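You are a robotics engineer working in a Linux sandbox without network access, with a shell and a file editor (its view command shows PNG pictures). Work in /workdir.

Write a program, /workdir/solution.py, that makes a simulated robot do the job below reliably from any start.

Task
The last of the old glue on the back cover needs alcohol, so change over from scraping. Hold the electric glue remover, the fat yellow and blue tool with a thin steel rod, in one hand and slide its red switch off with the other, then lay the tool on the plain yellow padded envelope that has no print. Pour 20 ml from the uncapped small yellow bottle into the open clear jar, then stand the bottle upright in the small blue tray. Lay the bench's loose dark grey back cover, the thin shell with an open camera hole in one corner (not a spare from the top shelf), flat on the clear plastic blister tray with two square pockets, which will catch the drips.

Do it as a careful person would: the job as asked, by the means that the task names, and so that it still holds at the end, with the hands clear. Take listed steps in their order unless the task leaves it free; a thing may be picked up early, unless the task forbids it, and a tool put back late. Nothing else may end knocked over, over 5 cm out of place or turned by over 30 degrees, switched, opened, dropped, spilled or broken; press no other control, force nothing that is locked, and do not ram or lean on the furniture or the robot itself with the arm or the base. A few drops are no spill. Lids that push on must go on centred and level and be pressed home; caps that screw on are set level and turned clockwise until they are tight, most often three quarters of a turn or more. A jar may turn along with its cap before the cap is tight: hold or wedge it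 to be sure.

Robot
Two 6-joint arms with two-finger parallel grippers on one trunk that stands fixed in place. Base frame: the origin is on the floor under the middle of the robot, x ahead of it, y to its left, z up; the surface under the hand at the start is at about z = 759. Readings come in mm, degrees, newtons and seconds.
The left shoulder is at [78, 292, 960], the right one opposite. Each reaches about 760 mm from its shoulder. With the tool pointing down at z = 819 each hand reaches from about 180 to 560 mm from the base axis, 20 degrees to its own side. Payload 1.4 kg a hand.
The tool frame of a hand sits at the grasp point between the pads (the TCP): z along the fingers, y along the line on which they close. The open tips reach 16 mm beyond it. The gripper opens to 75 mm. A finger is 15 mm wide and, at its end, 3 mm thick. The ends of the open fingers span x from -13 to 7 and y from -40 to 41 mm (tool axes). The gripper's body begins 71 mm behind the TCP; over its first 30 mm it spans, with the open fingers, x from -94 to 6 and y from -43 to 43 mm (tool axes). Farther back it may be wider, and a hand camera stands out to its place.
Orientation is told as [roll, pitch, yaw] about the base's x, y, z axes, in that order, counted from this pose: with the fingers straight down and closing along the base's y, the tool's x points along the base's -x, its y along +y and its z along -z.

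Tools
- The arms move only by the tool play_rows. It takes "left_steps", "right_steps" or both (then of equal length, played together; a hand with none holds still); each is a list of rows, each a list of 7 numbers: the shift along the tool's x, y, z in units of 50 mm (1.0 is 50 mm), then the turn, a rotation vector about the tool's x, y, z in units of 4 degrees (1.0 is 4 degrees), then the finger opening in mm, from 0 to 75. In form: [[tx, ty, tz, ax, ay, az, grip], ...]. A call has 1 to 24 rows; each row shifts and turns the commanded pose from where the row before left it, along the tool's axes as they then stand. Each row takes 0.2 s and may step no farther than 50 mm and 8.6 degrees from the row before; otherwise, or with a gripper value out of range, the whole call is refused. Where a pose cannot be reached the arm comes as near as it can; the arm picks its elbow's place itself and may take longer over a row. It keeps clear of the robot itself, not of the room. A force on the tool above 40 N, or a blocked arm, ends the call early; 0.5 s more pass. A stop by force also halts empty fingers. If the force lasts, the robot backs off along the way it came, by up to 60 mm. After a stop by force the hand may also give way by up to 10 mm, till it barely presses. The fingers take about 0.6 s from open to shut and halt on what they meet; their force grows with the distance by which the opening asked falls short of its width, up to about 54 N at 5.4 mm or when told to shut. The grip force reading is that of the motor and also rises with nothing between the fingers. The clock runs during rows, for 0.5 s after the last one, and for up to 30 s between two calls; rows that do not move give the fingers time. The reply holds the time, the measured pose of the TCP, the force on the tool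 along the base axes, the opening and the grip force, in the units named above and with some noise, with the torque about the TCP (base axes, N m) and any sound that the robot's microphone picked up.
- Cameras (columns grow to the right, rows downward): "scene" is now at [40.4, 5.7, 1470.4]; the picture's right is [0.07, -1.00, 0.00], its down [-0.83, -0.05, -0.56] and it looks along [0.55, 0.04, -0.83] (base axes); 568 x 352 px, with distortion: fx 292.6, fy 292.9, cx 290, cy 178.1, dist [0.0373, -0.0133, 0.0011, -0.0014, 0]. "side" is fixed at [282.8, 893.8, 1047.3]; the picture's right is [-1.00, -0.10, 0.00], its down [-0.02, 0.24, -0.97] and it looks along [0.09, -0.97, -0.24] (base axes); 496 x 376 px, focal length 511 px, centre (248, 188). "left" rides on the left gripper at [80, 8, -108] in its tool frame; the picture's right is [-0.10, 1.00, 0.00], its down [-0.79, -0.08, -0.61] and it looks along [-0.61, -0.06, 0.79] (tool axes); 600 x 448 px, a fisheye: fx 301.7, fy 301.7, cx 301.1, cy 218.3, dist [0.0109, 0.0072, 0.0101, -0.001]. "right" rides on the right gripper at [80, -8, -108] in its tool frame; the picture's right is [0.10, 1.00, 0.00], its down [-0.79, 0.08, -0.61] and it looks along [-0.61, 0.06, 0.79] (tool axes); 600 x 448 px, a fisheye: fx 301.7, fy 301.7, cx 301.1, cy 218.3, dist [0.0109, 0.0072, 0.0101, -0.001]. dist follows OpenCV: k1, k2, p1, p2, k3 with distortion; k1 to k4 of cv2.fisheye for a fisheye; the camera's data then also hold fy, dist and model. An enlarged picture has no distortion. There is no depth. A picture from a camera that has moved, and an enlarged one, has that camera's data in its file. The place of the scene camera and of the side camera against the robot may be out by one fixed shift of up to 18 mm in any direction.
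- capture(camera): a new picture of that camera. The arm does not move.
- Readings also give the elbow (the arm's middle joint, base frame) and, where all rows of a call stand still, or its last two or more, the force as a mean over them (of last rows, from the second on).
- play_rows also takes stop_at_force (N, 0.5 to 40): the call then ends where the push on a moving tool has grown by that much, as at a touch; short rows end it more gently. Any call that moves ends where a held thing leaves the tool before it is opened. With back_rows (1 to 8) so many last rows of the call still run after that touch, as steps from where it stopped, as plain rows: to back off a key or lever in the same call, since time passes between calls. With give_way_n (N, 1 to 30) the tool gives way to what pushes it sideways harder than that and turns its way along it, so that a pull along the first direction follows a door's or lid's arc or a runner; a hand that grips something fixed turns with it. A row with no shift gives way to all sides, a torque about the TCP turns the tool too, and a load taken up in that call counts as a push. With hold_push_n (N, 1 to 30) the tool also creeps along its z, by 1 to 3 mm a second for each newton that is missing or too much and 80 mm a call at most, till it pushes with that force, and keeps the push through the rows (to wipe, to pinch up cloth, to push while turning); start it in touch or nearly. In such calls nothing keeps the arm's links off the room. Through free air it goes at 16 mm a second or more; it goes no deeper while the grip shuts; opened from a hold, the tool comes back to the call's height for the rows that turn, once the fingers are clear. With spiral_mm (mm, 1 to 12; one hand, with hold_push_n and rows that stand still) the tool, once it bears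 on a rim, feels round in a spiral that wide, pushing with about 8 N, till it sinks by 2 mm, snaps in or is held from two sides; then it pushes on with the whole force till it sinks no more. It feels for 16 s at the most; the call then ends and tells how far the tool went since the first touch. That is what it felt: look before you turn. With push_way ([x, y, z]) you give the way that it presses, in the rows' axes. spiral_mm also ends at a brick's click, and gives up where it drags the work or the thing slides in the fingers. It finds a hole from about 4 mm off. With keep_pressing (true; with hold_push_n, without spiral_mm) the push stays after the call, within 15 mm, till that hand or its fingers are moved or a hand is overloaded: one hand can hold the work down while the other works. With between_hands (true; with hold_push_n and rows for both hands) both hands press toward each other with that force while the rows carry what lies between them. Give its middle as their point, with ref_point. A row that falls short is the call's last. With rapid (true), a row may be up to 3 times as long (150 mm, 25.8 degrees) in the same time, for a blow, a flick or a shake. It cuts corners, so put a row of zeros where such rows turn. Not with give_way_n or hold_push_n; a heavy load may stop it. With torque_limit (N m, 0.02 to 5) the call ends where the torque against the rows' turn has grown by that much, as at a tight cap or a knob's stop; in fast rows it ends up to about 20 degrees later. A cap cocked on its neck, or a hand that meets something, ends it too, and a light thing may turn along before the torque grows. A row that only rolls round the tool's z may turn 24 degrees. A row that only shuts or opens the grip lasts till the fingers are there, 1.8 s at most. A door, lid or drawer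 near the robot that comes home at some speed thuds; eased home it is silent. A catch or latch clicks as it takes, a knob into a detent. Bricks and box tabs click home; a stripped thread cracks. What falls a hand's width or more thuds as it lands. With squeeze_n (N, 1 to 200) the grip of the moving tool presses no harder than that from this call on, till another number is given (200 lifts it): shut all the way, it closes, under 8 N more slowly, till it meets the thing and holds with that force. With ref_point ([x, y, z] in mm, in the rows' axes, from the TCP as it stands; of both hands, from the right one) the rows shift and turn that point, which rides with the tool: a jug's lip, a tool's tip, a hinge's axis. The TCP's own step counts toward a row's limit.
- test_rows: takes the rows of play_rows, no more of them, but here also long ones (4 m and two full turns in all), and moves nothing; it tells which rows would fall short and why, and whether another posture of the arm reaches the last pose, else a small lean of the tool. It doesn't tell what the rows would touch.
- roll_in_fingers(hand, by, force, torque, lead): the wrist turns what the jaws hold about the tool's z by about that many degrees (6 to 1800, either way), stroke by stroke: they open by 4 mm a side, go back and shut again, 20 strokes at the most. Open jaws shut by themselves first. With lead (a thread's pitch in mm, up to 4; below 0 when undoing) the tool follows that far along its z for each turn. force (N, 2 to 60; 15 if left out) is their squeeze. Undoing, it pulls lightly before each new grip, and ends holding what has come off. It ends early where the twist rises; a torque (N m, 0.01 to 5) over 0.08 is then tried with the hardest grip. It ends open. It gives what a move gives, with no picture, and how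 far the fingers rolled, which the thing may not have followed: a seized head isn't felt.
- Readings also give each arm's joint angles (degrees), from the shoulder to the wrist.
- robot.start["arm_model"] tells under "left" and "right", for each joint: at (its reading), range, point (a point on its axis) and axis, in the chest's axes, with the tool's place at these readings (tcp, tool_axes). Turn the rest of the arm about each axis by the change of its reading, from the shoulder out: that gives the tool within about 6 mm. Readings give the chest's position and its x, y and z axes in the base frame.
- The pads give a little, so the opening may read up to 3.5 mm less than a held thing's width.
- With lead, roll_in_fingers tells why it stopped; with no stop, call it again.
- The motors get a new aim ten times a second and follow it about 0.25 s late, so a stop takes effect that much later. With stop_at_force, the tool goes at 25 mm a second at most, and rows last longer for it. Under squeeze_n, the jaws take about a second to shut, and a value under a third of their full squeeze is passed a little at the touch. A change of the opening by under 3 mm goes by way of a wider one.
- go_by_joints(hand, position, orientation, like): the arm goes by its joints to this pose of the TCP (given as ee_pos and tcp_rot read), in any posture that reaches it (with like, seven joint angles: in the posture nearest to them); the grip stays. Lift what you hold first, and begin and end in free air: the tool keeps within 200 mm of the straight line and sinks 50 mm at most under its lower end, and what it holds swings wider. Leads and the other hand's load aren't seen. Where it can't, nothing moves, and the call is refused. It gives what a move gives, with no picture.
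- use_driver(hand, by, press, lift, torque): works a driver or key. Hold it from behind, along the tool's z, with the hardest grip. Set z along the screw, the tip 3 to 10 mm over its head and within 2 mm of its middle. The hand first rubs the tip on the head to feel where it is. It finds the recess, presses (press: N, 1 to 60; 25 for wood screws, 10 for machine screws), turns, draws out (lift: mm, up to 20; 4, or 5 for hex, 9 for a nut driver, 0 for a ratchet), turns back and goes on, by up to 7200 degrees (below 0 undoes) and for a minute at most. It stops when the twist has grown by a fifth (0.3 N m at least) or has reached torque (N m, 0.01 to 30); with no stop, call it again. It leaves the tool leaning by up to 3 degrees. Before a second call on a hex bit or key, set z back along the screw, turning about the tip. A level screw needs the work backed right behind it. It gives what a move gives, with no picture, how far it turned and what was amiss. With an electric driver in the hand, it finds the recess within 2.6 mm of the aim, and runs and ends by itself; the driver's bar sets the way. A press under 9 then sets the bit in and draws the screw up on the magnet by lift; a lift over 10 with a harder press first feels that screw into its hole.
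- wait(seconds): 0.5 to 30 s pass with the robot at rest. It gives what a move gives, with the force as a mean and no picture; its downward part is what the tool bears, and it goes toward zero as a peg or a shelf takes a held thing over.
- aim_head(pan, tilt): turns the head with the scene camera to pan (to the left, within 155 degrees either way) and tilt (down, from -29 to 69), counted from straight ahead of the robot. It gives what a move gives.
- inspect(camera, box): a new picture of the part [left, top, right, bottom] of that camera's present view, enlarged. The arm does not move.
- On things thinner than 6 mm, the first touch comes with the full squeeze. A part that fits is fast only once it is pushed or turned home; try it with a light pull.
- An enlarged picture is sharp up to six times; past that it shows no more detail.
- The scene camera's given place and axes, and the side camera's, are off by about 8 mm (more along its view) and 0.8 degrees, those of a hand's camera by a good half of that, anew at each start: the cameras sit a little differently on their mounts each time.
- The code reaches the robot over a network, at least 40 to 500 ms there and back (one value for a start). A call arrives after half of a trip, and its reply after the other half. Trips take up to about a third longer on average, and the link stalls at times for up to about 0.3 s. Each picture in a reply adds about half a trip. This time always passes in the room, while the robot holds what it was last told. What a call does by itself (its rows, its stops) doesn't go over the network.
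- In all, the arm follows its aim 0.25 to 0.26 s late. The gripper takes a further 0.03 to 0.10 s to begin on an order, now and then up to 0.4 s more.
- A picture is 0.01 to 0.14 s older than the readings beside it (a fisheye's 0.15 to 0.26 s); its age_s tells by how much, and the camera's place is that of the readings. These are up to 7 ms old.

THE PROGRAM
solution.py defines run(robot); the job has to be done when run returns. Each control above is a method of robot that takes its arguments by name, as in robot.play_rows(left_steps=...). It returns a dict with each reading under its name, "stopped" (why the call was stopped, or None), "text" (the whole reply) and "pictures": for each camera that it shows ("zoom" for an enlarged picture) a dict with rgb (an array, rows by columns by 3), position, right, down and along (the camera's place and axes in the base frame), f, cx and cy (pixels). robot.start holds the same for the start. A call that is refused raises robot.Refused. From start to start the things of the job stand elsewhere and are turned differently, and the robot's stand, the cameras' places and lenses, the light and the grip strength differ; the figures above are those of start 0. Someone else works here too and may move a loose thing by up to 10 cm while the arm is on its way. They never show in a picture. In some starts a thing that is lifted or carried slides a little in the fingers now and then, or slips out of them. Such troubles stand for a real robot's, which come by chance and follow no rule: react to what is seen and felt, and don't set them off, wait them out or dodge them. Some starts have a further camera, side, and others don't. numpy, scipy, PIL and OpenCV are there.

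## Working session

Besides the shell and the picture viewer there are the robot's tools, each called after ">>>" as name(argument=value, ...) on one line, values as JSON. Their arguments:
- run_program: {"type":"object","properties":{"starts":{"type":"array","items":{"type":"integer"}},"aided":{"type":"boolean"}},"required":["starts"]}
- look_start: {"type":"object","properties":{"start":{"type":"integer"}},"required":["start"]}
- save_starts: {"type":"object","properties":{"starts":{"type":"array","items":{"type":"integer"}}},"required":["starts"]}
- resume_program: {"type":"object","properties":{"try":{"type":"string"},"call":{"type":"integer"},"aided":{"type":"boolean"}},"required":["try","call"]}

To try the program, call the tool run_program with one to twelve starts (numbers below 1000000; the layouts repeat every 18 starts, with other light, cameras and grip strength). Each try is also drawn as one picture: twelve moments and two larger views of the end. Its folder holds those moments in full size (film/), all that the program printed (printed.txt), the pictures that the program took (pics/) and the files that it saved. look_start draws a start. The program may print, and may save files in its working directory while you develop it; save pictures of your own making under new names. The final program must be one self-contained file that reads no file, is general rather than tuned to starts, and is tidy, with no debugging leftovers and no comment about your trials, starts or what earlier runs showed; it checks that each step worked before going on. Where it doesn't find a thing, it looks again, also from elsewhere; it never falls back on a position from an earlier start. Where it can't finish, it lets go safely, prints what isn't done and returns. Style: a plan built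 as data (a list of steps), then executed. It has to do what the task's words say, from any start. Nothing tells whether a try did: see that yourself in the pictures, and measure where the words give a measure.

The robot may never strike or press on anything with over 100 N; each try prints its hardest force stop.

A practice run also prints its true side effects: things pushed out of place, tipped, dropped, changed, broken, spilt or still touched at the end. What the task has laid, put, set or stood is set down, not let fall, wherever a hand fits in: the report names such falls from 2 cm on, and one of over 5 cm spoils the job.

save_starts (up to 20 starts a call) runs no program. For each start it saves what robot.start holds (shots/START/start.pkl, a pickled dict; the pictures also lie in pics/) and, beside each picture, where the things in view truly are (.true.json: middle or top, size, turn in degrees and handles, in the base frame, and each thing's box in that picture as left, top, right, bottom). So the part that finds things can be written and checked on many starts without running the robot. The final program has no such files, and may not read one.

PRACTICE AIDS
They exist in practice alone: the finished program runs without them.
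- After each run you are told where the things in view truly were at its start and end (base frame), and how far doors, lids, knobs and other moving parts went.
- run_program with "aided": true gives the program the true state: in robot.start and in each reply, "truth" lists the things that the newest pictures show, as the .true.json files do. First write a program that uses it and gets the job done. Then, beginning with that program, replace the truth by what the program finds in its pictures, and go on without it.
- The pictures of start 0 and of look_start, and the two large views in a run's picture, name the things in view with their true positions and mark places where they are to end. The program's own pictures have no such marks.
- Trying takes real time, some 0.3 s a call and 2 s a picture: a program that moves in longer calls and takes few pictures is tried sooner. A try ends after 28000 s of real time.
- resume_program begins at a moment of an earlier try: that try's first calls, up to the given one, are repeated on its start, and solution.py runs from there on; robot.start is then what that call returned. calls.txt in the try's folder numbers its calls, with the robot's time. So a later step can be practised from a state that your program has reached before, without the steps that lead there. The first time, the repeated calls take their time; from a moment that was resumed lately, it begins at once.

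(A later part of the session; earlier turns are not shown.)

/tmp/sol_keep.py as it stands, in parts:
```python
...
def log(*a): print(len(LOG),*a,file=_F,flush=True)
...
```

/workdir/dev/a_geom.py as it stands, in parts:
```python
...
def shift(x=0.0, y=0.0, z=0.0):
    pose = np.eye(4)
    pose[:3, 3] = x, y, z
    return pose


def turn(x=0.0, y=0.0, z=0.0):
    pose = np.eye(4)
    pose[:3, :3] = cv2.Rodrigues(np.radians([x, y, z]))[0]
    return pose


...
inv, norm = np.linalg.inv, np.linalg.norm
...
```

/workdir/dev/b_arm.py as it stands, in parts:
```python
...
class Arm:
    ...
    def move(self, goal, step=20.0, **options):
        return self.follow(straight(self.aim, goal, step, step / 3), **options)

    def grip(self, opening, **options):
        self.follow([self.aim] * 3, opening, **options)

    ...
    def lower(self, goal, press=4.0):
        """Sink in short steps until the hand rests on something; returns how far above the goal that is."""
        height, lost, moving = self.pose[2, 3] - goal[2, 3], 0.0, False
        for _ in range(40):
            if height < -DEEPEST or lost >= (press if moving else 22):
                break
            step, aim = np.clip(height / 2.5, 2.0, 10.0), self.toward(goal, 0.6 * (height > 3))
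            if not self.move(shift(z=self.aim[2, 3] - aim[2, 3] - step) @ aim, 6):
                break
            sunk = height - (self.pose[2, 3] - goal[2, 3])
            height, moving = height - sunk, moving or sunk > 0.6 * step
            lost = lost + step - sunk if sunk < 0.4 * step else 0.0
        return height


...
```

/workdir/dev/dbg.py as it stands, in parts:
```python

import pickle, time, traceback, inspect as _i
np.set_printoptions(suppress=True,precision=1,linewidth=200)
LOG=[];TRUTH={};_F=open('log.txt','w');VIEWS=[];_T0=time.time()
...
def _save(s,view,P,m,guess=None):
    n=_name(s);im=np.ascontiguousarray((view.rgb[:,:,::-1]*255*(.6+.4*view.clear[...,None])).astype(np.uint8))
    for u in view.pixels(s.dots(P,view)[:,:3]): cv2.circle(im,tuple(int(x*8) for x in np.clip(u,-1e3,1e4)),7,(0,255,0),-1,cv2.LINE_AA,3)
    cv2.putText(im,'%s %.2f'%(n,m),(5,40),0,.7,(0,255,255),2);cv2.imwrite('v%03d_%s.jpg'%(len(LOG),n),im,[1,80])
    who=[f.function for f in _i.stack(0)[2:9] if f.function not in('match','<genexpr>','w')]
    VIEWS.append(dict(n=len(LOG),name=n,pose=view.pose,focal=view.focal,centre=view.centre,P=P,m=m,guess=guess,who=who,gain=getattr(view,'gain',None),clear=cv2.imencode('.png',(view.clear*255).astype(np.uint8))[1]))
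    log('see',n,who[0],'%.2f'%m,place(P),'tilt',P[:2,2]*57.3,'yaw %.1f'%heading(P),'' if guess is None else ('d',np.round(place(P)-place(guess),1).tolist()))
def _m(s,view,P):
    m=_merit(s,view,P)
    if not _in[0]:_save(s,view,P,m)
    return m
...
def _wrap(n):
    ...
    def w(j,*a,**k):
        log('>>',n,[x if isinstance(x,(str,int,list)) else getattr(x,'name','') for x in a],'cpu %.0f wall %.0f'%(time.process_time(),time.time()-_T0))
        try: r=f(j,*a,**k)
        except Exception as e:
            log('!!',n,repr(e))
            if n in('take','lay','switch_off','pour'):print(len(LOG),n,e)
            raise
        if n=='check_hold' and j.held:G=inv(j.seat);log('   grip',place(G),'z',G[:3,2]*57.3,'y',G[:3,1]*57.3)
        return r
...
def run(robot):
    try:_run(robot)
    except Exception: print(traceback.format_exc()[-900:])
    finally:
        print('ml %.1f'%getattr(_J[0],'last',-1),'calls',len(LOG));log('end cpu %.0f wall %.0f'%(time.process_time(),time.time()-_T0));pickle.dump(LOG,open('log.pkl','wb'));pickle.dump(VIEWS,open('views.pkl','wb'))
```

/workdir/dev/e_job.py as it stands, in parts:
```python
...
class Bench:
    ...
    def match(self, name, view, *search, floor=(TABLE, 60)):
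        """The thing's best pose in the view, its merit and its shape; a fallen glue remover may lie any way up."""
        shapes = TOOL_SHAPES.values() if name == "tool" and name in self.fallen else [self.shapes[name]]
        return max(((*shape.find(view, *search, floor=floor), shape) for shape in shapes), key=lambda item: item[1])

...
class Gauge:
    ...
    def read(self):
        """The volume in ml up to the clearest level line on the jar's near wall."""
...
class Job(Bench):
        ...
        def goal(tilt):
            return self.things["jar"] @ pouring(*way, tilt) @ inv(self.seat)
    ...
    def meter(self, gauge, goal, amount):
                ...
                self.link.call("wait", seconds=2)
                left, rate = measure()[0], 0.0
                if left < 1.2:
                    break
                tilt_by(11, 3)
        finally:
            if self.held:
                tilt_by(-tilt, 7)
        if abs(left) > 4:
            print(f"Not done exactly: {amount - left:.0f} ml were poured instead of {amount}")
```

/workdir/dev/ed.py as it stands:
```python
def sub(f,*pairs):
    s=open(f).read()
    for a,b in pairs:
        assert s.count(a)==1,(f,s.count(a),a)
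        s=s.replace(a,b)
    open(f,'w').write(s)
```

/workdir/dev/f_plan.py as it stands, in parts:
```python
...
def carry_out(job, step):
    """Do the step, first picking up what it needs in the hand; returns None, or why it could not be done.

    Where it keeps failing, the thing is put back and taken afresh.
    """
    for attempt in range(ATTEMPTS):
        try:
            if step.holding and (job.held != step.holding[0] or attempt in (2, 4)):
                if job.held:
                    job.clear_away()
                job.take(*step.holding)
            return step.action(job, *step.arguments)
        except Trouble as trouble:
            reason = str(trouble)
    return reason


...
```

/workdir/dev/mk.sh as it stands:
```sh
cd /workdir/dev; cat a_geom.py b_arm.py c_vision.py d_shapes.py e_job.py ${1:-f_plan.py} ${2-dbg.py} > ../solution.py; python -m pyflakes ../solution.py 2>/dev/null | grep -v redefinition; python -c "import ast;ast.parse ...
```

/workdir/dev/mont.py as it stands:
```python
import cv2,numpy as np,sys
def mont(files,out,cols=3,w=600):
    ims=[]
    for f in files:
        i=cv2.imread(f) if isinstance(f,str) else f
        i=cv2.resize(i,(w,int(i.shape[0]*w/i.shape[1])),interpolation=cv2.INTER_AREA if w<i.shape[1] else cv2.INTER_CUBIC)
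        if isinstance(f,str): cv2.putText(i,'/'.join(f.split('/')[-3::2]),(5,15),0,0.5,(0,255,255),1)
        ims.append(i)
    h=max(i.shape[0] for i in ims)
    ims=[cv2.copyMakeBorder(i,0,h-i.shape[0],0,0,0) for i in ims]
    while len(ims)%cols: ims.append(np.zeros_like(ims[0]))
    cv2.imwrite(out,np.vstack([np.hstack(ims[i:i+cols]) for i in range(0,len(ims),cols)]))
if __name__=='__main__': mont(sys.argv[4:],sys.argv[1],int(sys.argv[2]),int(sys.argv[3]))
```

```bash
cd /workdir/dev; python - <<'E'
from ed import sub
sub('b_arm.py',('''        """Sink in short steps until the hand rests on something; returns how far above the goal that is."""''',
'''        """Sink in short steps until the hand rests on something; returns how far above the goal that is.

        It rests when so many mm of asked way are lost. Sticking joints lose some too, so it takes more at the
        outset and high above the goal.
        """'''),
('lost >= (press if moving else 22):','lost >= (press + np.clip(0.7 * (height - 3), 0, 15) if moving else 22):'))
E
cat > x_roll.py <<'E'

# test only: lay the glue remover on its side once, as a slip might leave it
_ch=Job.check_hold;_done=[]
def _c(j):
    if j.held=='tool' and not _done:
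        _done.append(1);a=j.hand;k=int(abs(j.link.robot.start['left_joint angles'][0]*10+j.link.robot.start['right_joint angles'][1]*10))%4
        ang=(42,-42,55,-55)[k];print('rolled',ang)
        a.move(shift(z=25)@a.aim);T=a.aim@j.seat@shift(z=12.5);a.move(T@turn(x=ang)@inv(T)@a.aim,10);a.grip(75);a.move(shift(z=30)@T@inv(T@turn(x=ang))@a.aim,10)
    _ch(j)
Job.check_hold=_c
PLAN=PLAN[:3]+PLAN[-1:]
E
cat dbg.py x_roll.py > dbg_roll.py; sh mk.sh f_plan.py dbg_roll.py
```

```text
(no output)
```

>>> run_program(starts=[2,3,6,8])

```text
start 2: the program ran to its end; ended at 529 s after 121 calls; force stops 0; side effects: glue remover tipped; driver silver was pushed out of place; picture: runs/015_start2/film.png
truly, at the start (base frame, mm): electric glue remover middle [583.0, 179.0, 772.0], turned -38.0 degrees; wide padded envelope middle [360.0, 312.0, 761.0], turned -32.0 degrees; yellow needle bottle middle [357.0, -78.0, 806.0], turned -57.0 degrees; alcohol jar middle [413.0, 49.0, 791.0], turned -117.0 degrees; screw tray middle [277.0, 31.0, 765.0], turned 13.0 degrees; phone back cover middle [305.0, -244.0, 760.0], turned -28.0 degrees; two-pocket blister tray middle [451.0, -220.0, 761.0], turned 178.0 degrees; charging cable middle [585.0, -351.0, 762.0]; replacement screen middle [658.0, -207.0, 761.0], turned -29.0 degrees; clamping rubber band middle [695.0, -295.0, 766.0]; rubber-banded phone middle [695.0, -295.0, 766.0], turned -24.0 degrees; charging plug middle [596.0, -49.0, 767.0], turned -9.0 degrees; glue tube cap middle [730.0, -430.0, 773.0], turned -90.0 degrees; glue tube middle [740.0, -167.0, 772.0], turned -66.0 degrees; SIM tray middle [691.0, -66.0, 763.0], turned -103.0 degrees; green screwdriver middle [773.0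, -192.0, 766.0], turned 99.0 degrees
truly, at the end (base frame, mm): electric glue remover middle [630.0, 221.0, 776.0], turned -93.0 degrees; wide padded envelope middle [360.0, 312.0, 761.0], turned -32.0 degrees; yellow needle bottle middle [357.0, -78.0, 806.0], turned -57.0 degrees; alcohol jar middle [413.0, 49.0, 791.0], turned -117.0 degrees; screw tray middle [277.0, 31.0, 765.0], turned 13.0 degrees; phone back cover middle [305.0, -244.0, 760.0], turned -28.0 degrees; two-pocket blister tray middle [451.0, -220.0, 761.0], turned 178.0 degrees; needle cap middle [500.0, 450.0, 783.0], turned -90.0 degrees; jar lid middle [500.0, 550.0, 765.0], turned -90.0 degrees; charging cable middle [585.0, -351.0, 762.0]
truly, parts that move: glue remover switch slides from 0 (shut) to 6 (open) mm: 6 at the start, 6 to 6 on the way, 6 at the end; screwdriver swivel turns from 0 (shut) to 360 (open) degrees: 0 at the start, 0 to 0.3 on the way, 0 at the end; glue remover rod turns from 0 (shut) to 360 (open) degrees: 291405 at the start, 291405 to 1.20609e+06 on the way, 1.20609e+06 at the end
rolled 42
35 take the tool is not in the hand
60 take there is no clear way to the tool within reach
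67 take there is no clear way to the tool within reach
73 take there is no clear way to the tool within reach
79 take there is no clear way to the tool within reach
85 take there is no clear way to the tool within reach
Not done: slide the glue remover's switch off (there is no clear way to the tool within reach)
91 take there is no clear way to the tool within reach
97 take there is no clear way to the tool within reach
103 take there is no clear way to the tool within reach
109 take there is no clear way to the tool within reach
115 take there is no clear way to the tool within reach
121 take there is no clear way to the tool within reach
Not done: lay the glue remover on the envelope (there is no clear way to the tool within reach)
ml -1.0 calls 121

start 3: the program ran to its end; ended at 354 s after 145 calls; force stops 0; side effects: none; picture: runs/015_start3/film.png
truly, at the start (base frame, mm): electric glue remover middle [583.0, 179.0, 772.0], turned -38.0 degrees; glue remover switch middle [582.0, 179.0, 787.0], slid to 6.0 (shut 0.0, open 6.0); wide padded envelope middle [347.0, 313.0, 761.0], turned 78.0 degrees; yellow needle bottle middle [428.0, -133.0, 806.0], turned 128.0 degrees; alcohol jar middle [360.0, 147.0, 791.0], turned 82.0 degrees; screw tray middle [389.0, 3.0, 765.0], turned -169.0 degrees; phone back cover middle [303.0, -103.0, 760.0], turned 72.0 degrees; two-pocket blister tray middle [478.0, -288.0, 761.0], turned -91.0 degrees; charging cable middle [586.0, -347.0, 763.0]; replacement screen middle [658.0, -207.0, 761.0], turned -29.0 degrees; clamping rubber band middle [695.0, -295.0, 766.0]; rubber-banded phone middle [695.0, -295.0, 766.0], turned -24.0 degrees; charging plug middle [596.0, -49.0, 767.0],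 turned -9.0 degrees; charging board middle [652.0, -95.0, 761.0], turned -94.0 degrees; glue tube cap middle [730.0, -430.0, 773.0], turned -90.0 degrees; glue tube middle [740.0, -167.0, 772.0], turned -66.0 degrees
truly, at the end (base frame, mm): electric glue remover middle [342.0, 313.0, 774.0], turned -26.0 degrees; glue remover switch middle [336.0, 316.0, 789.0], slid to 0.0 (shut 0.0, open 6.0); wide padded envelope middle [346.0, 310.0, 760.0], turned 79.0 degrees; yellow needle bottle middle [428.0, -133.0, 806.0], turned 128.0 degrees; alcohol jar middle [360.0, 147.0, 791.0], turned 82.0 degrees; screw tray middle [389.0, 3.0, 765.0], turned -169.0 degrees; phone back cover middle [303.0, -103.0, 760.0], turned 72.0 degrees; two-pocket blister tray middle [478.0, -288.0, 761.0], turned -91.0 degrees; needle cap middle [500.0, 450.0, 783.0], turned -90.0 degrees; glue remover rod middle [412.0, 279.0, 775.0], turned to 1525849.2 degrees (shut 0.0, open 360.0); jar lid middle [500.0, 550.0, 765.0], turned -90.0 degrees; charging cable middle [586.0, -347.0, 763.0]
truly, parts that move: glue remover switch slides from 0 (shut) to 6 (open) mm: 6 at the start, 0 to 6 on the way, 0 at the end; screwdriver swivel turns from 0 (shut) to 360 (open) degrees: 0 at the start, 0 to 0.1 on the way, 0.1 at the end; glue remover rod turns from 0 (shut) to 360 (open) degrees: 273019 at the start, 273019 to 1.52585e+06 on the way, 1.52585e+06 at the end; charging port slides from 0 (shut) to 0 (open) mm: -0 at the start, -0 to -0 on the way, -0 at the end
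rolled -42
36 take the tool is not in the hand
ml -1.0 calls 145

start 6: the program ran to its end; ended at 299 s after 130 calls; force stops 0; side effects: none; picture: runs/015_start6/film.png
truly, at the start (base frame, mm): electric glue remover middle [533.0, 229.0, 772.0], turned -38.0 degrees; glue remover switch middle [532.0, 229.0, 787.0], slid to 6.0 (shut 0.0, open 6.0); wide padded envelope middle [271.0, 395.0, 761.0], turned 140.0 degrees; yellow needle bottle middle [411.0, 56.0, 806.0], turned -106.0 degrees; alcohol jar middle [381.0, 168.0, 791.0], turned -165.0 degrees; screw tray middle [276.0, 153.0, 765.0], turned 55.0 degrees; phone back cover middle [264.0, -231.0, 760.0], turned -29.0 degrees; two-pocket blister tray middle [405.0, -169.0, 763.0], turned 166.0 degrees; charging cable middle [535.0, -299.0, 764.0]; clamping rubber band middle [645.0, -245.0, 766.0]; rubber-banded phone middle [645.0, -245.0, 766.0], turned -24.0 degrees; replacement screen middle [608.0, -157.0, 761.0], turned -29.0 degrees; glue tube cap middle [680.0, -380.0, 773.0], turned -90.0 degrees; charging board middle [602.0, -45.0, 761.0], turned -94.0 degrees; needle cap middle [450.0, 500.0, 783.0], turned -90.0 degrees; charging plug middle [546.0, 1.0, 767.0], turned -9.0 degrees
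truly, at the end (base frame, mm): electric glue remover middle [274.0, 393.0, 774.0], turned 65.0 degrees; glue remover switch middle [271.0, 387.0, 789.0], slid to 0.0 (shut 0.0, open 6.0); wide padded envelope middle [271.0, 395.0, 760.0], turned 140.0 degrees; yellow needle bottle middle [411.0, 56.0, 806.0], turned -106.0 degrees; alcohol jar middle [381.0, 168.0, 791.0], turned -165.0 degrees; screw tray middle [276.0, 153.0, 765.0], turned 55.0 degrees; phone back cover middle [264.0, -231.0, 760.0], turned -29.0 degrees; two-pocket blister tray middle [405.0, -169.0, 763.0], turned 166.0 degrees; glue remover rod middle [306.0, 464.0, 775.0], turned to 1195433.5 degrees (shut 0.0, open 360.0); needle cap middle [450.0, 500.0, 783.0], turned -90.0 degrees; jar lid middle [450.0, 600.0, 765.0], turned -90.0 degrees; charging cable middle [535.0, -299.0, 764.0]; microfibre cloth middle [598.0, -655.0, 761.0]
truly, parts that move: glue remover switch slides from 0 (shut) to 6 (open) mm: 6 at the start, -0 to 6 on the way, 0 at the end; screwdriver swivel turns from 0 (shut) to 360 (open) degrees: 0 at the start, -0.1 to 0 on the way, -0.1 at the end; glue remover rod turns from 0 (shut) to 360 (open) degrees: 282023 at the start, 282023 to 1.19543e+06 on the way, 1.19543e+06 at the end; charging port slides from 0 (shut) to 0 (open) mm: 0 at the start, 0 to 0 on the way, 0 at the end
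rolled -42
34 take the tool is not in the hand
ml -1.0 calls 130

start 8: the program ran to its end; ended at 332 s after 129 calls; force stops 0; side effects: none; picture: runs/015_start8/film.png
truly, at the start (base frame, mm): electric glue remover middle [583.0, 179.0, 772.0], turned -38.0 degrees; glue remover switch middle [582.0, 179.0, 787.0], slid to 6.0 (shut 0.0, open 6.0); wide padded envelope middle [354.0, 385.0, 761.0], turned -150.0 degrees; yellow needle bottle middle [437.0, 86.0, 806.0], turned -18.0 degrees; alcohol jar middle [369.0, 188.0, 791.0], turned -173.0 degrees; screw tray middle [356.0, 6.0, 765.0], turned -161.0 degrees; phone back cover middle [284.0, -211.0, 760.0], turned 27.0 degrees; two-pocket blister tray middle [445.0, -180.0, 761.0], turned 176.0 degrees; charging cable middle [585.0, -351.0, 762.0]; replacement screen middle [658.0, -207.0, 761.0], turned -29.0 degrees; clamping rubber band middle [695.0, -295.0, 766.0]; rubber-banded phone middle [695.0, -295.0, 766.0], turned -24.0 degrees; charging plug middle [596.0, -49.0, 767.0], turned -9.0 degrees; charging board middle [652.0, -95.0, 761.0], turned -94.0 degrees; glue tube cap middle [730.0, -430.0, 773.0], turned -90.0 degrees; glue tube middle [740.0, -167.0, 772.0], turned -66.0 degrees
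truly, at the end (base frame, mm): electric glue remover middle [352.0, 390.0, 774.0], turned -59.0 degrees; glue remover switch middle [349.0, 396.0, 789.0], slid to 0.0 (shut 0.0, open 6.0); wide padded envelope middle [354.0, 385.0, 760.0], turned -150.0 degrees; yellow needle bottle middle [437.0, 86.0, 806.0], turned -18.0 degrees; alcohol jar middle [369.0, 188.0, 791.0], turned -173.0 degrees; screw tray middle [356.0, 6.0, 765.0], turned -161.0 degrees; phone back cover middle [284.0, -211.0, 760.0], turned 27.0 degrees; two-pocket blister tray middle [445.0, -180.0, 761.0], turned 176.0 degrees; glue remover rod middle [392.0, 323.0, 775.0], turned to 1372796.8 degrees (shut 0.0, open 360.0); needle cap middle [500.0, 450.0, 783.0], turned -90.0 degrees; jar lid middle [500.0, 550.0, 765.0], turned -90.0 degrees; charging cable middle [585.0, -351.0, 762.0]
truly, parts that move: glue remover switch slides from 0 (shut) to 6 (open) mm: 6 at the start, -0 to 6 on the way, 0 at the end; screwdriver swivel turns from 0 (shut) to 360 (open) degrees: 0 at the start, -0.1 to 0 on the way, -0.1 at the end; glue remover rod turns from 0 (shut) to 360 (open) degrees: 267195 at the start, 267195 to 1.3728e+06 on the way, 1.3728e+06 at the end; charging port slides from 0 (shut) to 0 (open) mm: -0.1 at the start, -0.1 to -0.1 on the way, -0.1 at the end
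rolled -55
33 take the tool is not in the hand
ml -1.0 calls 129
```

```bash
cd /workdir/dev; for s in 2 3 6 8; do echo "== $s"; awk '$1>=33 && $1<=62' ../runs/015_start$s/log.txt | grep -E "see tool|>> (roll_back|switch)|!! take" | sed 's/tilt.*yaw/yaw/; s/(.d.*//' | awk '{k=$1; if($2=="see"){ if(!(k in best)||$5>b[k]){best[k]=$0;b[k]=$5} ; if(!(k in o)){o[k]=1;ord[++n]=k}} else {ord[++n]="x" NR; best["x" NR]=$0}} END{for(i=1;i<=n&&i<12;i++)print best[ord[i]]}' | cut -c1-80; done; awk '$1>=41 && $1<=52' ../runs/015_start2/log.txt | grep mv | sed 's/\] \[[^]]*\] F/] F/; s/ t .*//' | cut -c1-120
```

```text
== 2
35 !! take Trouble('the tool is not in the hand')
37 see tool115 spot 0.81 [619.7 215.  761.4] yaw -71.4 
37 >> roll_back ['left', ''] cpu 108 wall 284
40 see tool180 spot 0.62 [622.7 222.6 768. ] yaw -70.8 
53 see tool115 spot 0.87 [642.4 207.6 755.3] yaw -98.5 
53 >> roll_back ['left', ''] cpu 160 wall 433
55 see tool115 spot 0.75 [635.8 218.3 754.9] yaw -96.8 
60 !! take Trouble('there is no clear way to the tool within reach')
== 3
36 !! take Trouble('the tool is not in the hand')
38 see tool-65 spot 0.97 [583.7 202.9 763.5] yaw -40.1 
38 >> roll_back ['left', ''] cpu 107 wall 276
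41 see tool-65 spot 0.91 [583.3 202.  763.1] yaw -40.3 
57 see tool spot 0.98 [573.7 181.3 763.7] yaw -28.8 
61 see tool spot 0.99 [574.  181.9 761.2] yaw -29.1 
== 6
34 !! take Trouble('the tool is not in the hand')
36 see tool spot 0.98 [542.3 223.1 770. ] yaw -45.9 
40 see tool spot 0.98 [542.1 221.7 768. ] yaw -46.1 
43 see tool spot 0.97 [542.1 221.3 766.2] yaw -45.8 
49 see tool rank 0.77 [529.7 221.1 770.8] yaw -46.9 
51 see tool rank 0.76 [529.7 219.2 820.1] yaw -47.4 
51 >> switch_off [] cpu 138 wall 398
53 see tool rank 0.90 [396.5   4.  897.6] yaw -118.8 
59 see tool see_switch 0.66 [383.2   4.9 923.1] yaw -115.9 
62 see tool see_switch 0.60 [384.    5.7 923.1] yaw -115.6 
== 8
33 !! take Trouble('the tool is not in the hand')
35 see tool65 spot 0.92 [579.4 155.3 756.1] yaw -27.7 
35 >> roll_back ['left', ''] cpu 107 wall 280
37 see tool65 spot 0.92 [577.9 158.2 757.1] yaw -27.5 
45 see tool spot 0.99 [583.5 175.3 759.1] yaw -31.0 
48 see tool spot 0.99 [587.9 179.2 759.8] yaw -31.6 
50 see tool spot 0.98 [588.5 181.6 758.7] yaw -31.4 
55 see tool rank 0.86 [576.9 183.1 760.3] yaw -32.2 
57 see tool rank 0.82 [575.3 183.7 810.2] yaw -32.3 
57 >> switch_off [] cpu 190 wall 538
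59 see tool rank 0.93 [406.1   2.7 916.8] yaw -103.7 
41    mv l grip 3 at [606.3 243.9 847.5] lag [-1.8  0.2 -2.9] F [0.7, -0.1, 0.5] w 0.0 38.4
42    mv l settle 6 at [581.4 236.2 821.9] lag [-1.7  1.9 -7.6] F [8.2, 0.2, -0.3] w 0.0 38.8
43    mv l settle 1 at [578.5 232.3 824.8] lag [-1.9  0.4 -6.8] F [11.6, 1.1, -1.1] w 0.0 38.4
44    mv l settle 5 at [581.8 232.9 813.4] lag [ 1.4 -0.1  7.4] F [-4.7, -0.5, 0.4] w 0.0 38.6
45    mv l settle 3 at [579.1 233.4 798.4] lag [ 1.7 -0.2  7.8] F [-3.4, 0.3, 1.8] w 0.0 38.5
46    mv l settle 1 at [578.  233.8 795. ] lag [1.2 0.2 6.3] F [0.3, 0.1, 0.9] w 0.0 39.0
47    mv l settle 6 at [603.6 242.2 795.1] lag [-3.5 -1.2  5.3] F [-12.4, 0.2, 0.7] w 0.0 38.6
48    mv l settle 2 at [611.1 245.1 796. ] lag [-3.2 -0.6  5.1] F [-10.7, -1.5, 0.4] w 0.0 38.3
49    mv l settle 8 at [605.8 243.7 825.3] lag [-0.4  1.3 -9. ] F [9.2, 0.5, -0.6] w 0.0 38.9
50    mv l settle 3 at [601.3 242.  840.3] lag [ -1.7   1.6 -11.1] F [-1.7, 0.9, -2.0] w 0.0 38.3
51    mv l settle 1 at [602.3 241.8 845.1] lag [-1.4  1.8 -9.9] F [-9.1, 0.2, -1.9] w 0.0 37.9
52    mv l travel 4 at [553.7 278.3 903.9] lag [-0.3  0.3 -6.5] F [8.9, 2.2, 0.6] w 52.1 0.0
```

View /workdir/runs/015_start2/film.png

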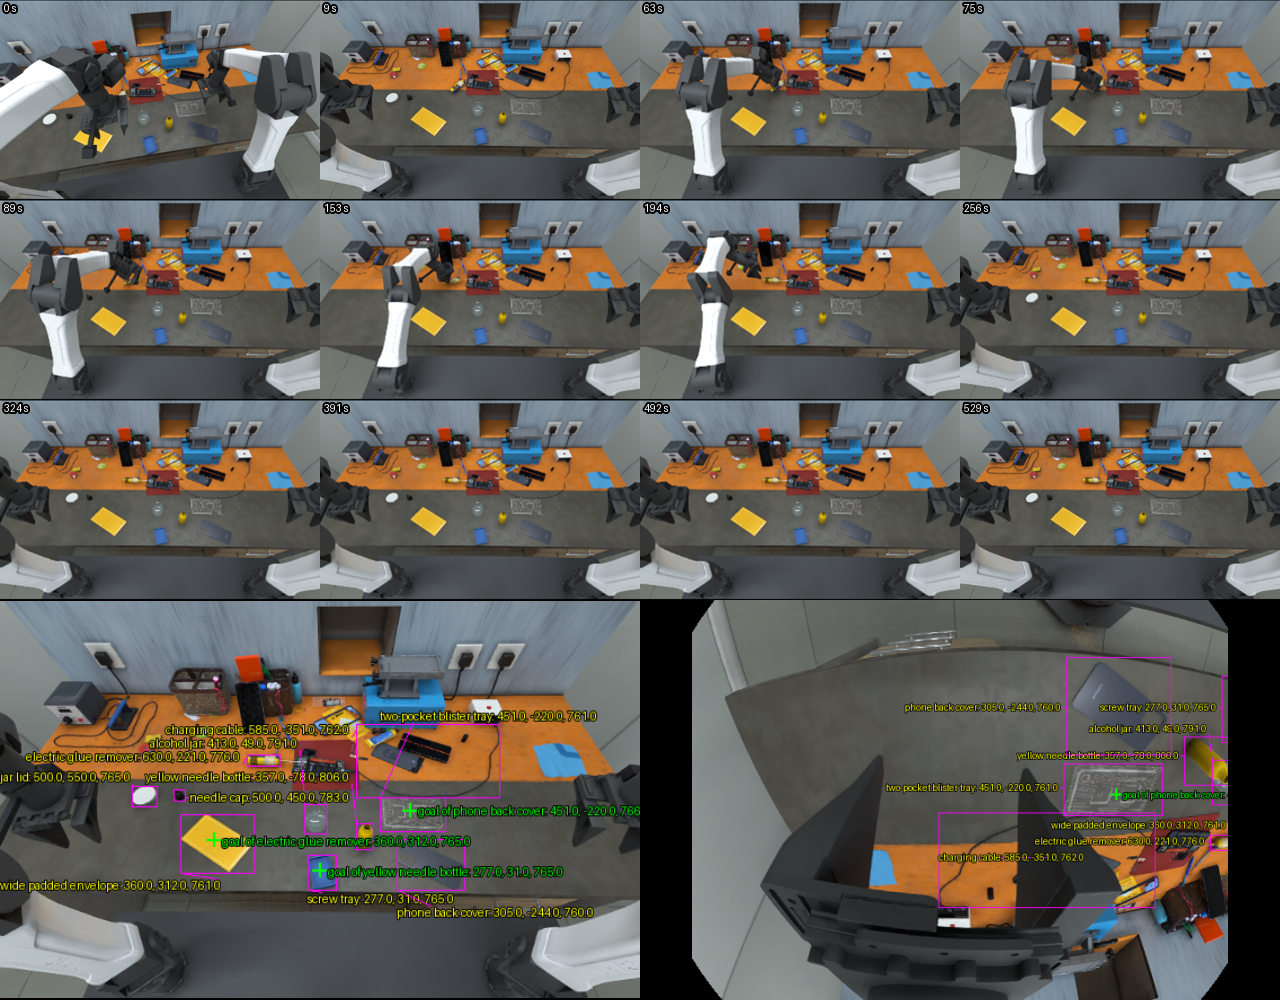

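```bash
cd /workdir/dev; cat > t49.py <<'E'
import re,glob,sys,numpy as np
for d in sorted(glob.glob('/workdir/runs/%s_start*'%sys.argv[1])):
    o=[]
    for l in open(d+'/log.txt'):
        m=re.match(r"(\d+) see (\w+) spot ([\d.]+) .*'d', \[(.*?)\]",l)
        if m:
            e=np.array(m[4].split(','),float)
            if np.hypot(*e[:2])>42 or float(m[3])<.65 and m[2]!='blister':o.append('%s %s m%s d%.0f'%(m[1],m[2],m[3],np.hypot(*e[:2])))
        if '!!' in l and l.split()[2] in('take','lay','pour','switch_off'):o.append(l.strip()[:70])
    if o:print(d[-11:],' | '.join(o[:8]))
E
python t49.py '01[0134]'
```

```text
010_start20 240 tray m0.63 d1
010_start21 292 !! lay Trouble('there is no clear way within reach') | 292 !! lay Trouble('there is no clear way within reach') | 292 !! lay Trouble('there is no clear way within reach') | 292 !! lay Trouble('there is no clear way within reach') | 292 !! lay Trouble('there is no clear way within reach')
010_start23 94 bottle m0.71 d45 | 256 !! take Trouble('the cover is not in the hand') | 274 !! take Trouble('the cover is not in the hand') | 293 !! take Trouble('the cover is not in the hand') | 312 !! take Trouble('the cover is not in the hand') | 325 !! take Trouble('the cover is not in the hand')
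/010_start9 29 !! take Trouble('the tool is not in the hand') | 31 tool65 m0.51 d41 | 31 tool115 m0.44 d33 | 31 tool180 m0.30 d34 | 36 tool m0.00 d30 | 36 tool65 m0.11 d29 | 36 tool115 m0.04 d4 | 36 tool180 m0.07 d12
011_start21 274 cover m0.13 d12 | 274 !! take Trouble('the cover is no longer where it was seen') | 276 cover m0.47 d55 | 277 cover m1.00 d71
011_start23 99 bottle m0.85 d44 | 268 !! take Trouble('the right arm was stopped on its way') | 269 !! take Trouble('the right arm was stopped on its way') | 270 !! take Trouble('the right arm was stopped on its way') | 271 !! take Trouble('the right arm was stopped on its way') | 272 !! take Trouble('the right arm was stopped on its way') | 273 !! take Trouble('the right arm was stopped on its way')
011_start28 101 bottle m0.59 d8 | 102 bottle m0.64 d11 | 293 tray m0.99 d51 | 299 tray m0.55 d6 | 318 tray m0.63 d7
013_start23 92 bottle m0.78 d43 | 104 !! take Trouble('the fingers did not get round the bottle') | 226 tray m0.95 d53 | 229 tray m0.99 d53
013_start24 239 tray m0.60 d2
013_start31 266 cover m1.00 d44
014_start33 278 jar m0.33 d61
014_start34 229 jar m0.18 d73
014_start35 82 jar m0.04 d62 | 131 jar m0.83 d44 | 240 jar m0.29 d54
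014_start37 16 jar m0.17 d18 | 99 bottle m0.61 d37 | 100 bottle m0.00 d2
014_start40 286 !! take Trouble('the cover is not in the hand') | 312 jar m0.17 d31
```

```bash
cd /workdir/dev; awk '$1>=119 && $1<=142' ../runs/014_start35/log.txt | grep -E "see jar|travel|gauge" | sed 's/\] \[[^]]*\] F.*/]/' | cut -c1-130; echo; awk '$1>=96 && $1<=106' ../runs/014_start37/log.txt | grep -E "see |travel" | sed 's/\] \[[^]]*\] F.*/]/' | cut -c1-130;  python mont.py /tmp/m.png 4 330 ../runs/014_start37/v099_bottle.jpg ../runs/014_start37/v100_bottle.jpg ../runs/014_start35/v131_jar.jpg ../runs/011_start28/v101_bottle.jpg
```

```text
130    mv l travel 40 at [339.  151.9 945.2] lag [ 0.7  0.6 -2.7]
131 see jar spot 0.83 [379.5  75.6 736.5] tilt [3.6 1.1] yaw -7.9 ('d', [-43.7, 6.5, -24.3])
133    mv l travel 10 at [425.2  92.5 908.7] lag [1.3 0.1 4. ]
134    mv r travel 13 at [384.1 -96.6 858.8] lag [ 3.2 -1.4  4.4]
135 see jar watch 0.85 [410.7  83.5 756.2] tilt [ 2.1 -0.3] yaw -11.0 ('d', [18.1, 4.0, 18.2])
136 gauge 0.00 level 26.67 sharp 0.57/0.57 tilt 24.9 t 296.1
138 see jar spot 0.96 [405.3  97.1 742.7] tilt [ 0.5 -6.2] yaw -9.7 ('d', [12.7, 17.6, 4.6])
141 gauge 0.03 level 26.68 sharp 0.57/0.57 tilt 34.8 t 307.7

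96 see envelope spot 0.92 [317.9 387.8 762.3] tilt [ 0.3 -0.8] yaw -55.4 ('d', [-1.1, 0.2, -6.3])
98    mv l travel 20 at [400.9  82.6 903.3] lag [0.8 0.9 1.3]
99 see bottle spot 0.61 [431.7 -32.1 748.9] tilt [ 0.2 -1.1] yaw 3.3 ('d', [-29.3, -22.2, -10.1])
100 see bottle spot 0.00 [462.  -11.8 759.6] tilt [ 0.3 -0.1] yaw 3.7 ('d', [1.0, -1.9, 0.6])
101    mv l travel 2 at [334.4  92.  898. ] lag [ 3.7 -3.6 -4. ]
102 see bottle spot 0.97 [426.9 -31.  762.5] tilt [-0.2  2.5] yaw 2.6 ('d', [-34.1, -21.2, 3.5])
106 see bottle spot 1.00 [435.1 -18.6 755.3] tilt [-0.5 -1.1] yaw 2.7 ('d', [8.8, 6.4, -1.6])
```

View /tmp/m.png

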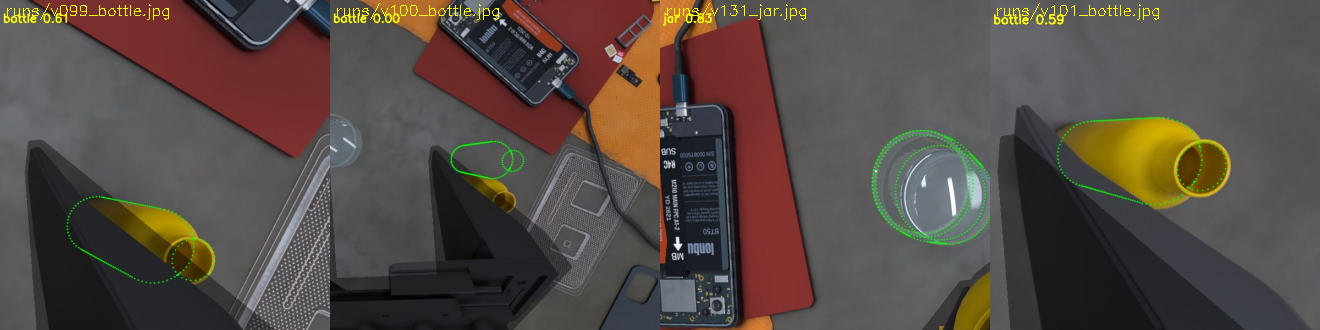

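```bash
cd /workdir/dev; python - <<'E'
from ed import sub
sub('e_job.py',('''        if abs(left) > 4:
            print(f"Not done exactly: {amount - left:.0f} ml were poured instead of {amount}")
''','''        print(f"{'Done' if abs(left) < 4 else 'Not done exactly'}: {amount - left:.1f} of {amount} ml poured")
'''))
sub('f_plan.py',('''        except Trouble as trouble:
            reason = str(trouble)
''','''        except (Trouble, LookupError, ValueError, cv2.error) as trouble:    # the latter from a useless picture
            reason = str(trouble) or type(trouble).__name__
'''))
s=open('dbg.py').read()
s=s.replace("[f.function for f in _i.stack(0)[2:9] if f.function not in('match','<genexpr>','w')]","[f.function for f in _i.stack(0)[2:9] if f.function not in('match','<genexpr>','w','<lambda>')]")
s=s.replace("    if not _in[0]:_save(s,view,P,m)","    if not _in[0] and sys._getframe(1).f_code.co_name!='rank':_save(s,view,P,m)").replace("import pickle, time,","import sys, pickle, time,")
s=s.replace("            log('!!',n,repr(e))\n","            log('!!',n,repr(e))\n            if not isinstance(e,Trouble):log(traceback.format_exc())\n")
s=s.replace("print('ml %.1f'%getattr(_J[0],'last',-1),'calls',len(LOG));","")
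open('dbg.py','w').write(s)
E
sh mk.sh; awk 'length>120{print FILENAME": "FNR}' a_geom.py b_arm.py c_vision.py d_shapes.py e_job.py f_plan.py
```

```text
(no output)
```

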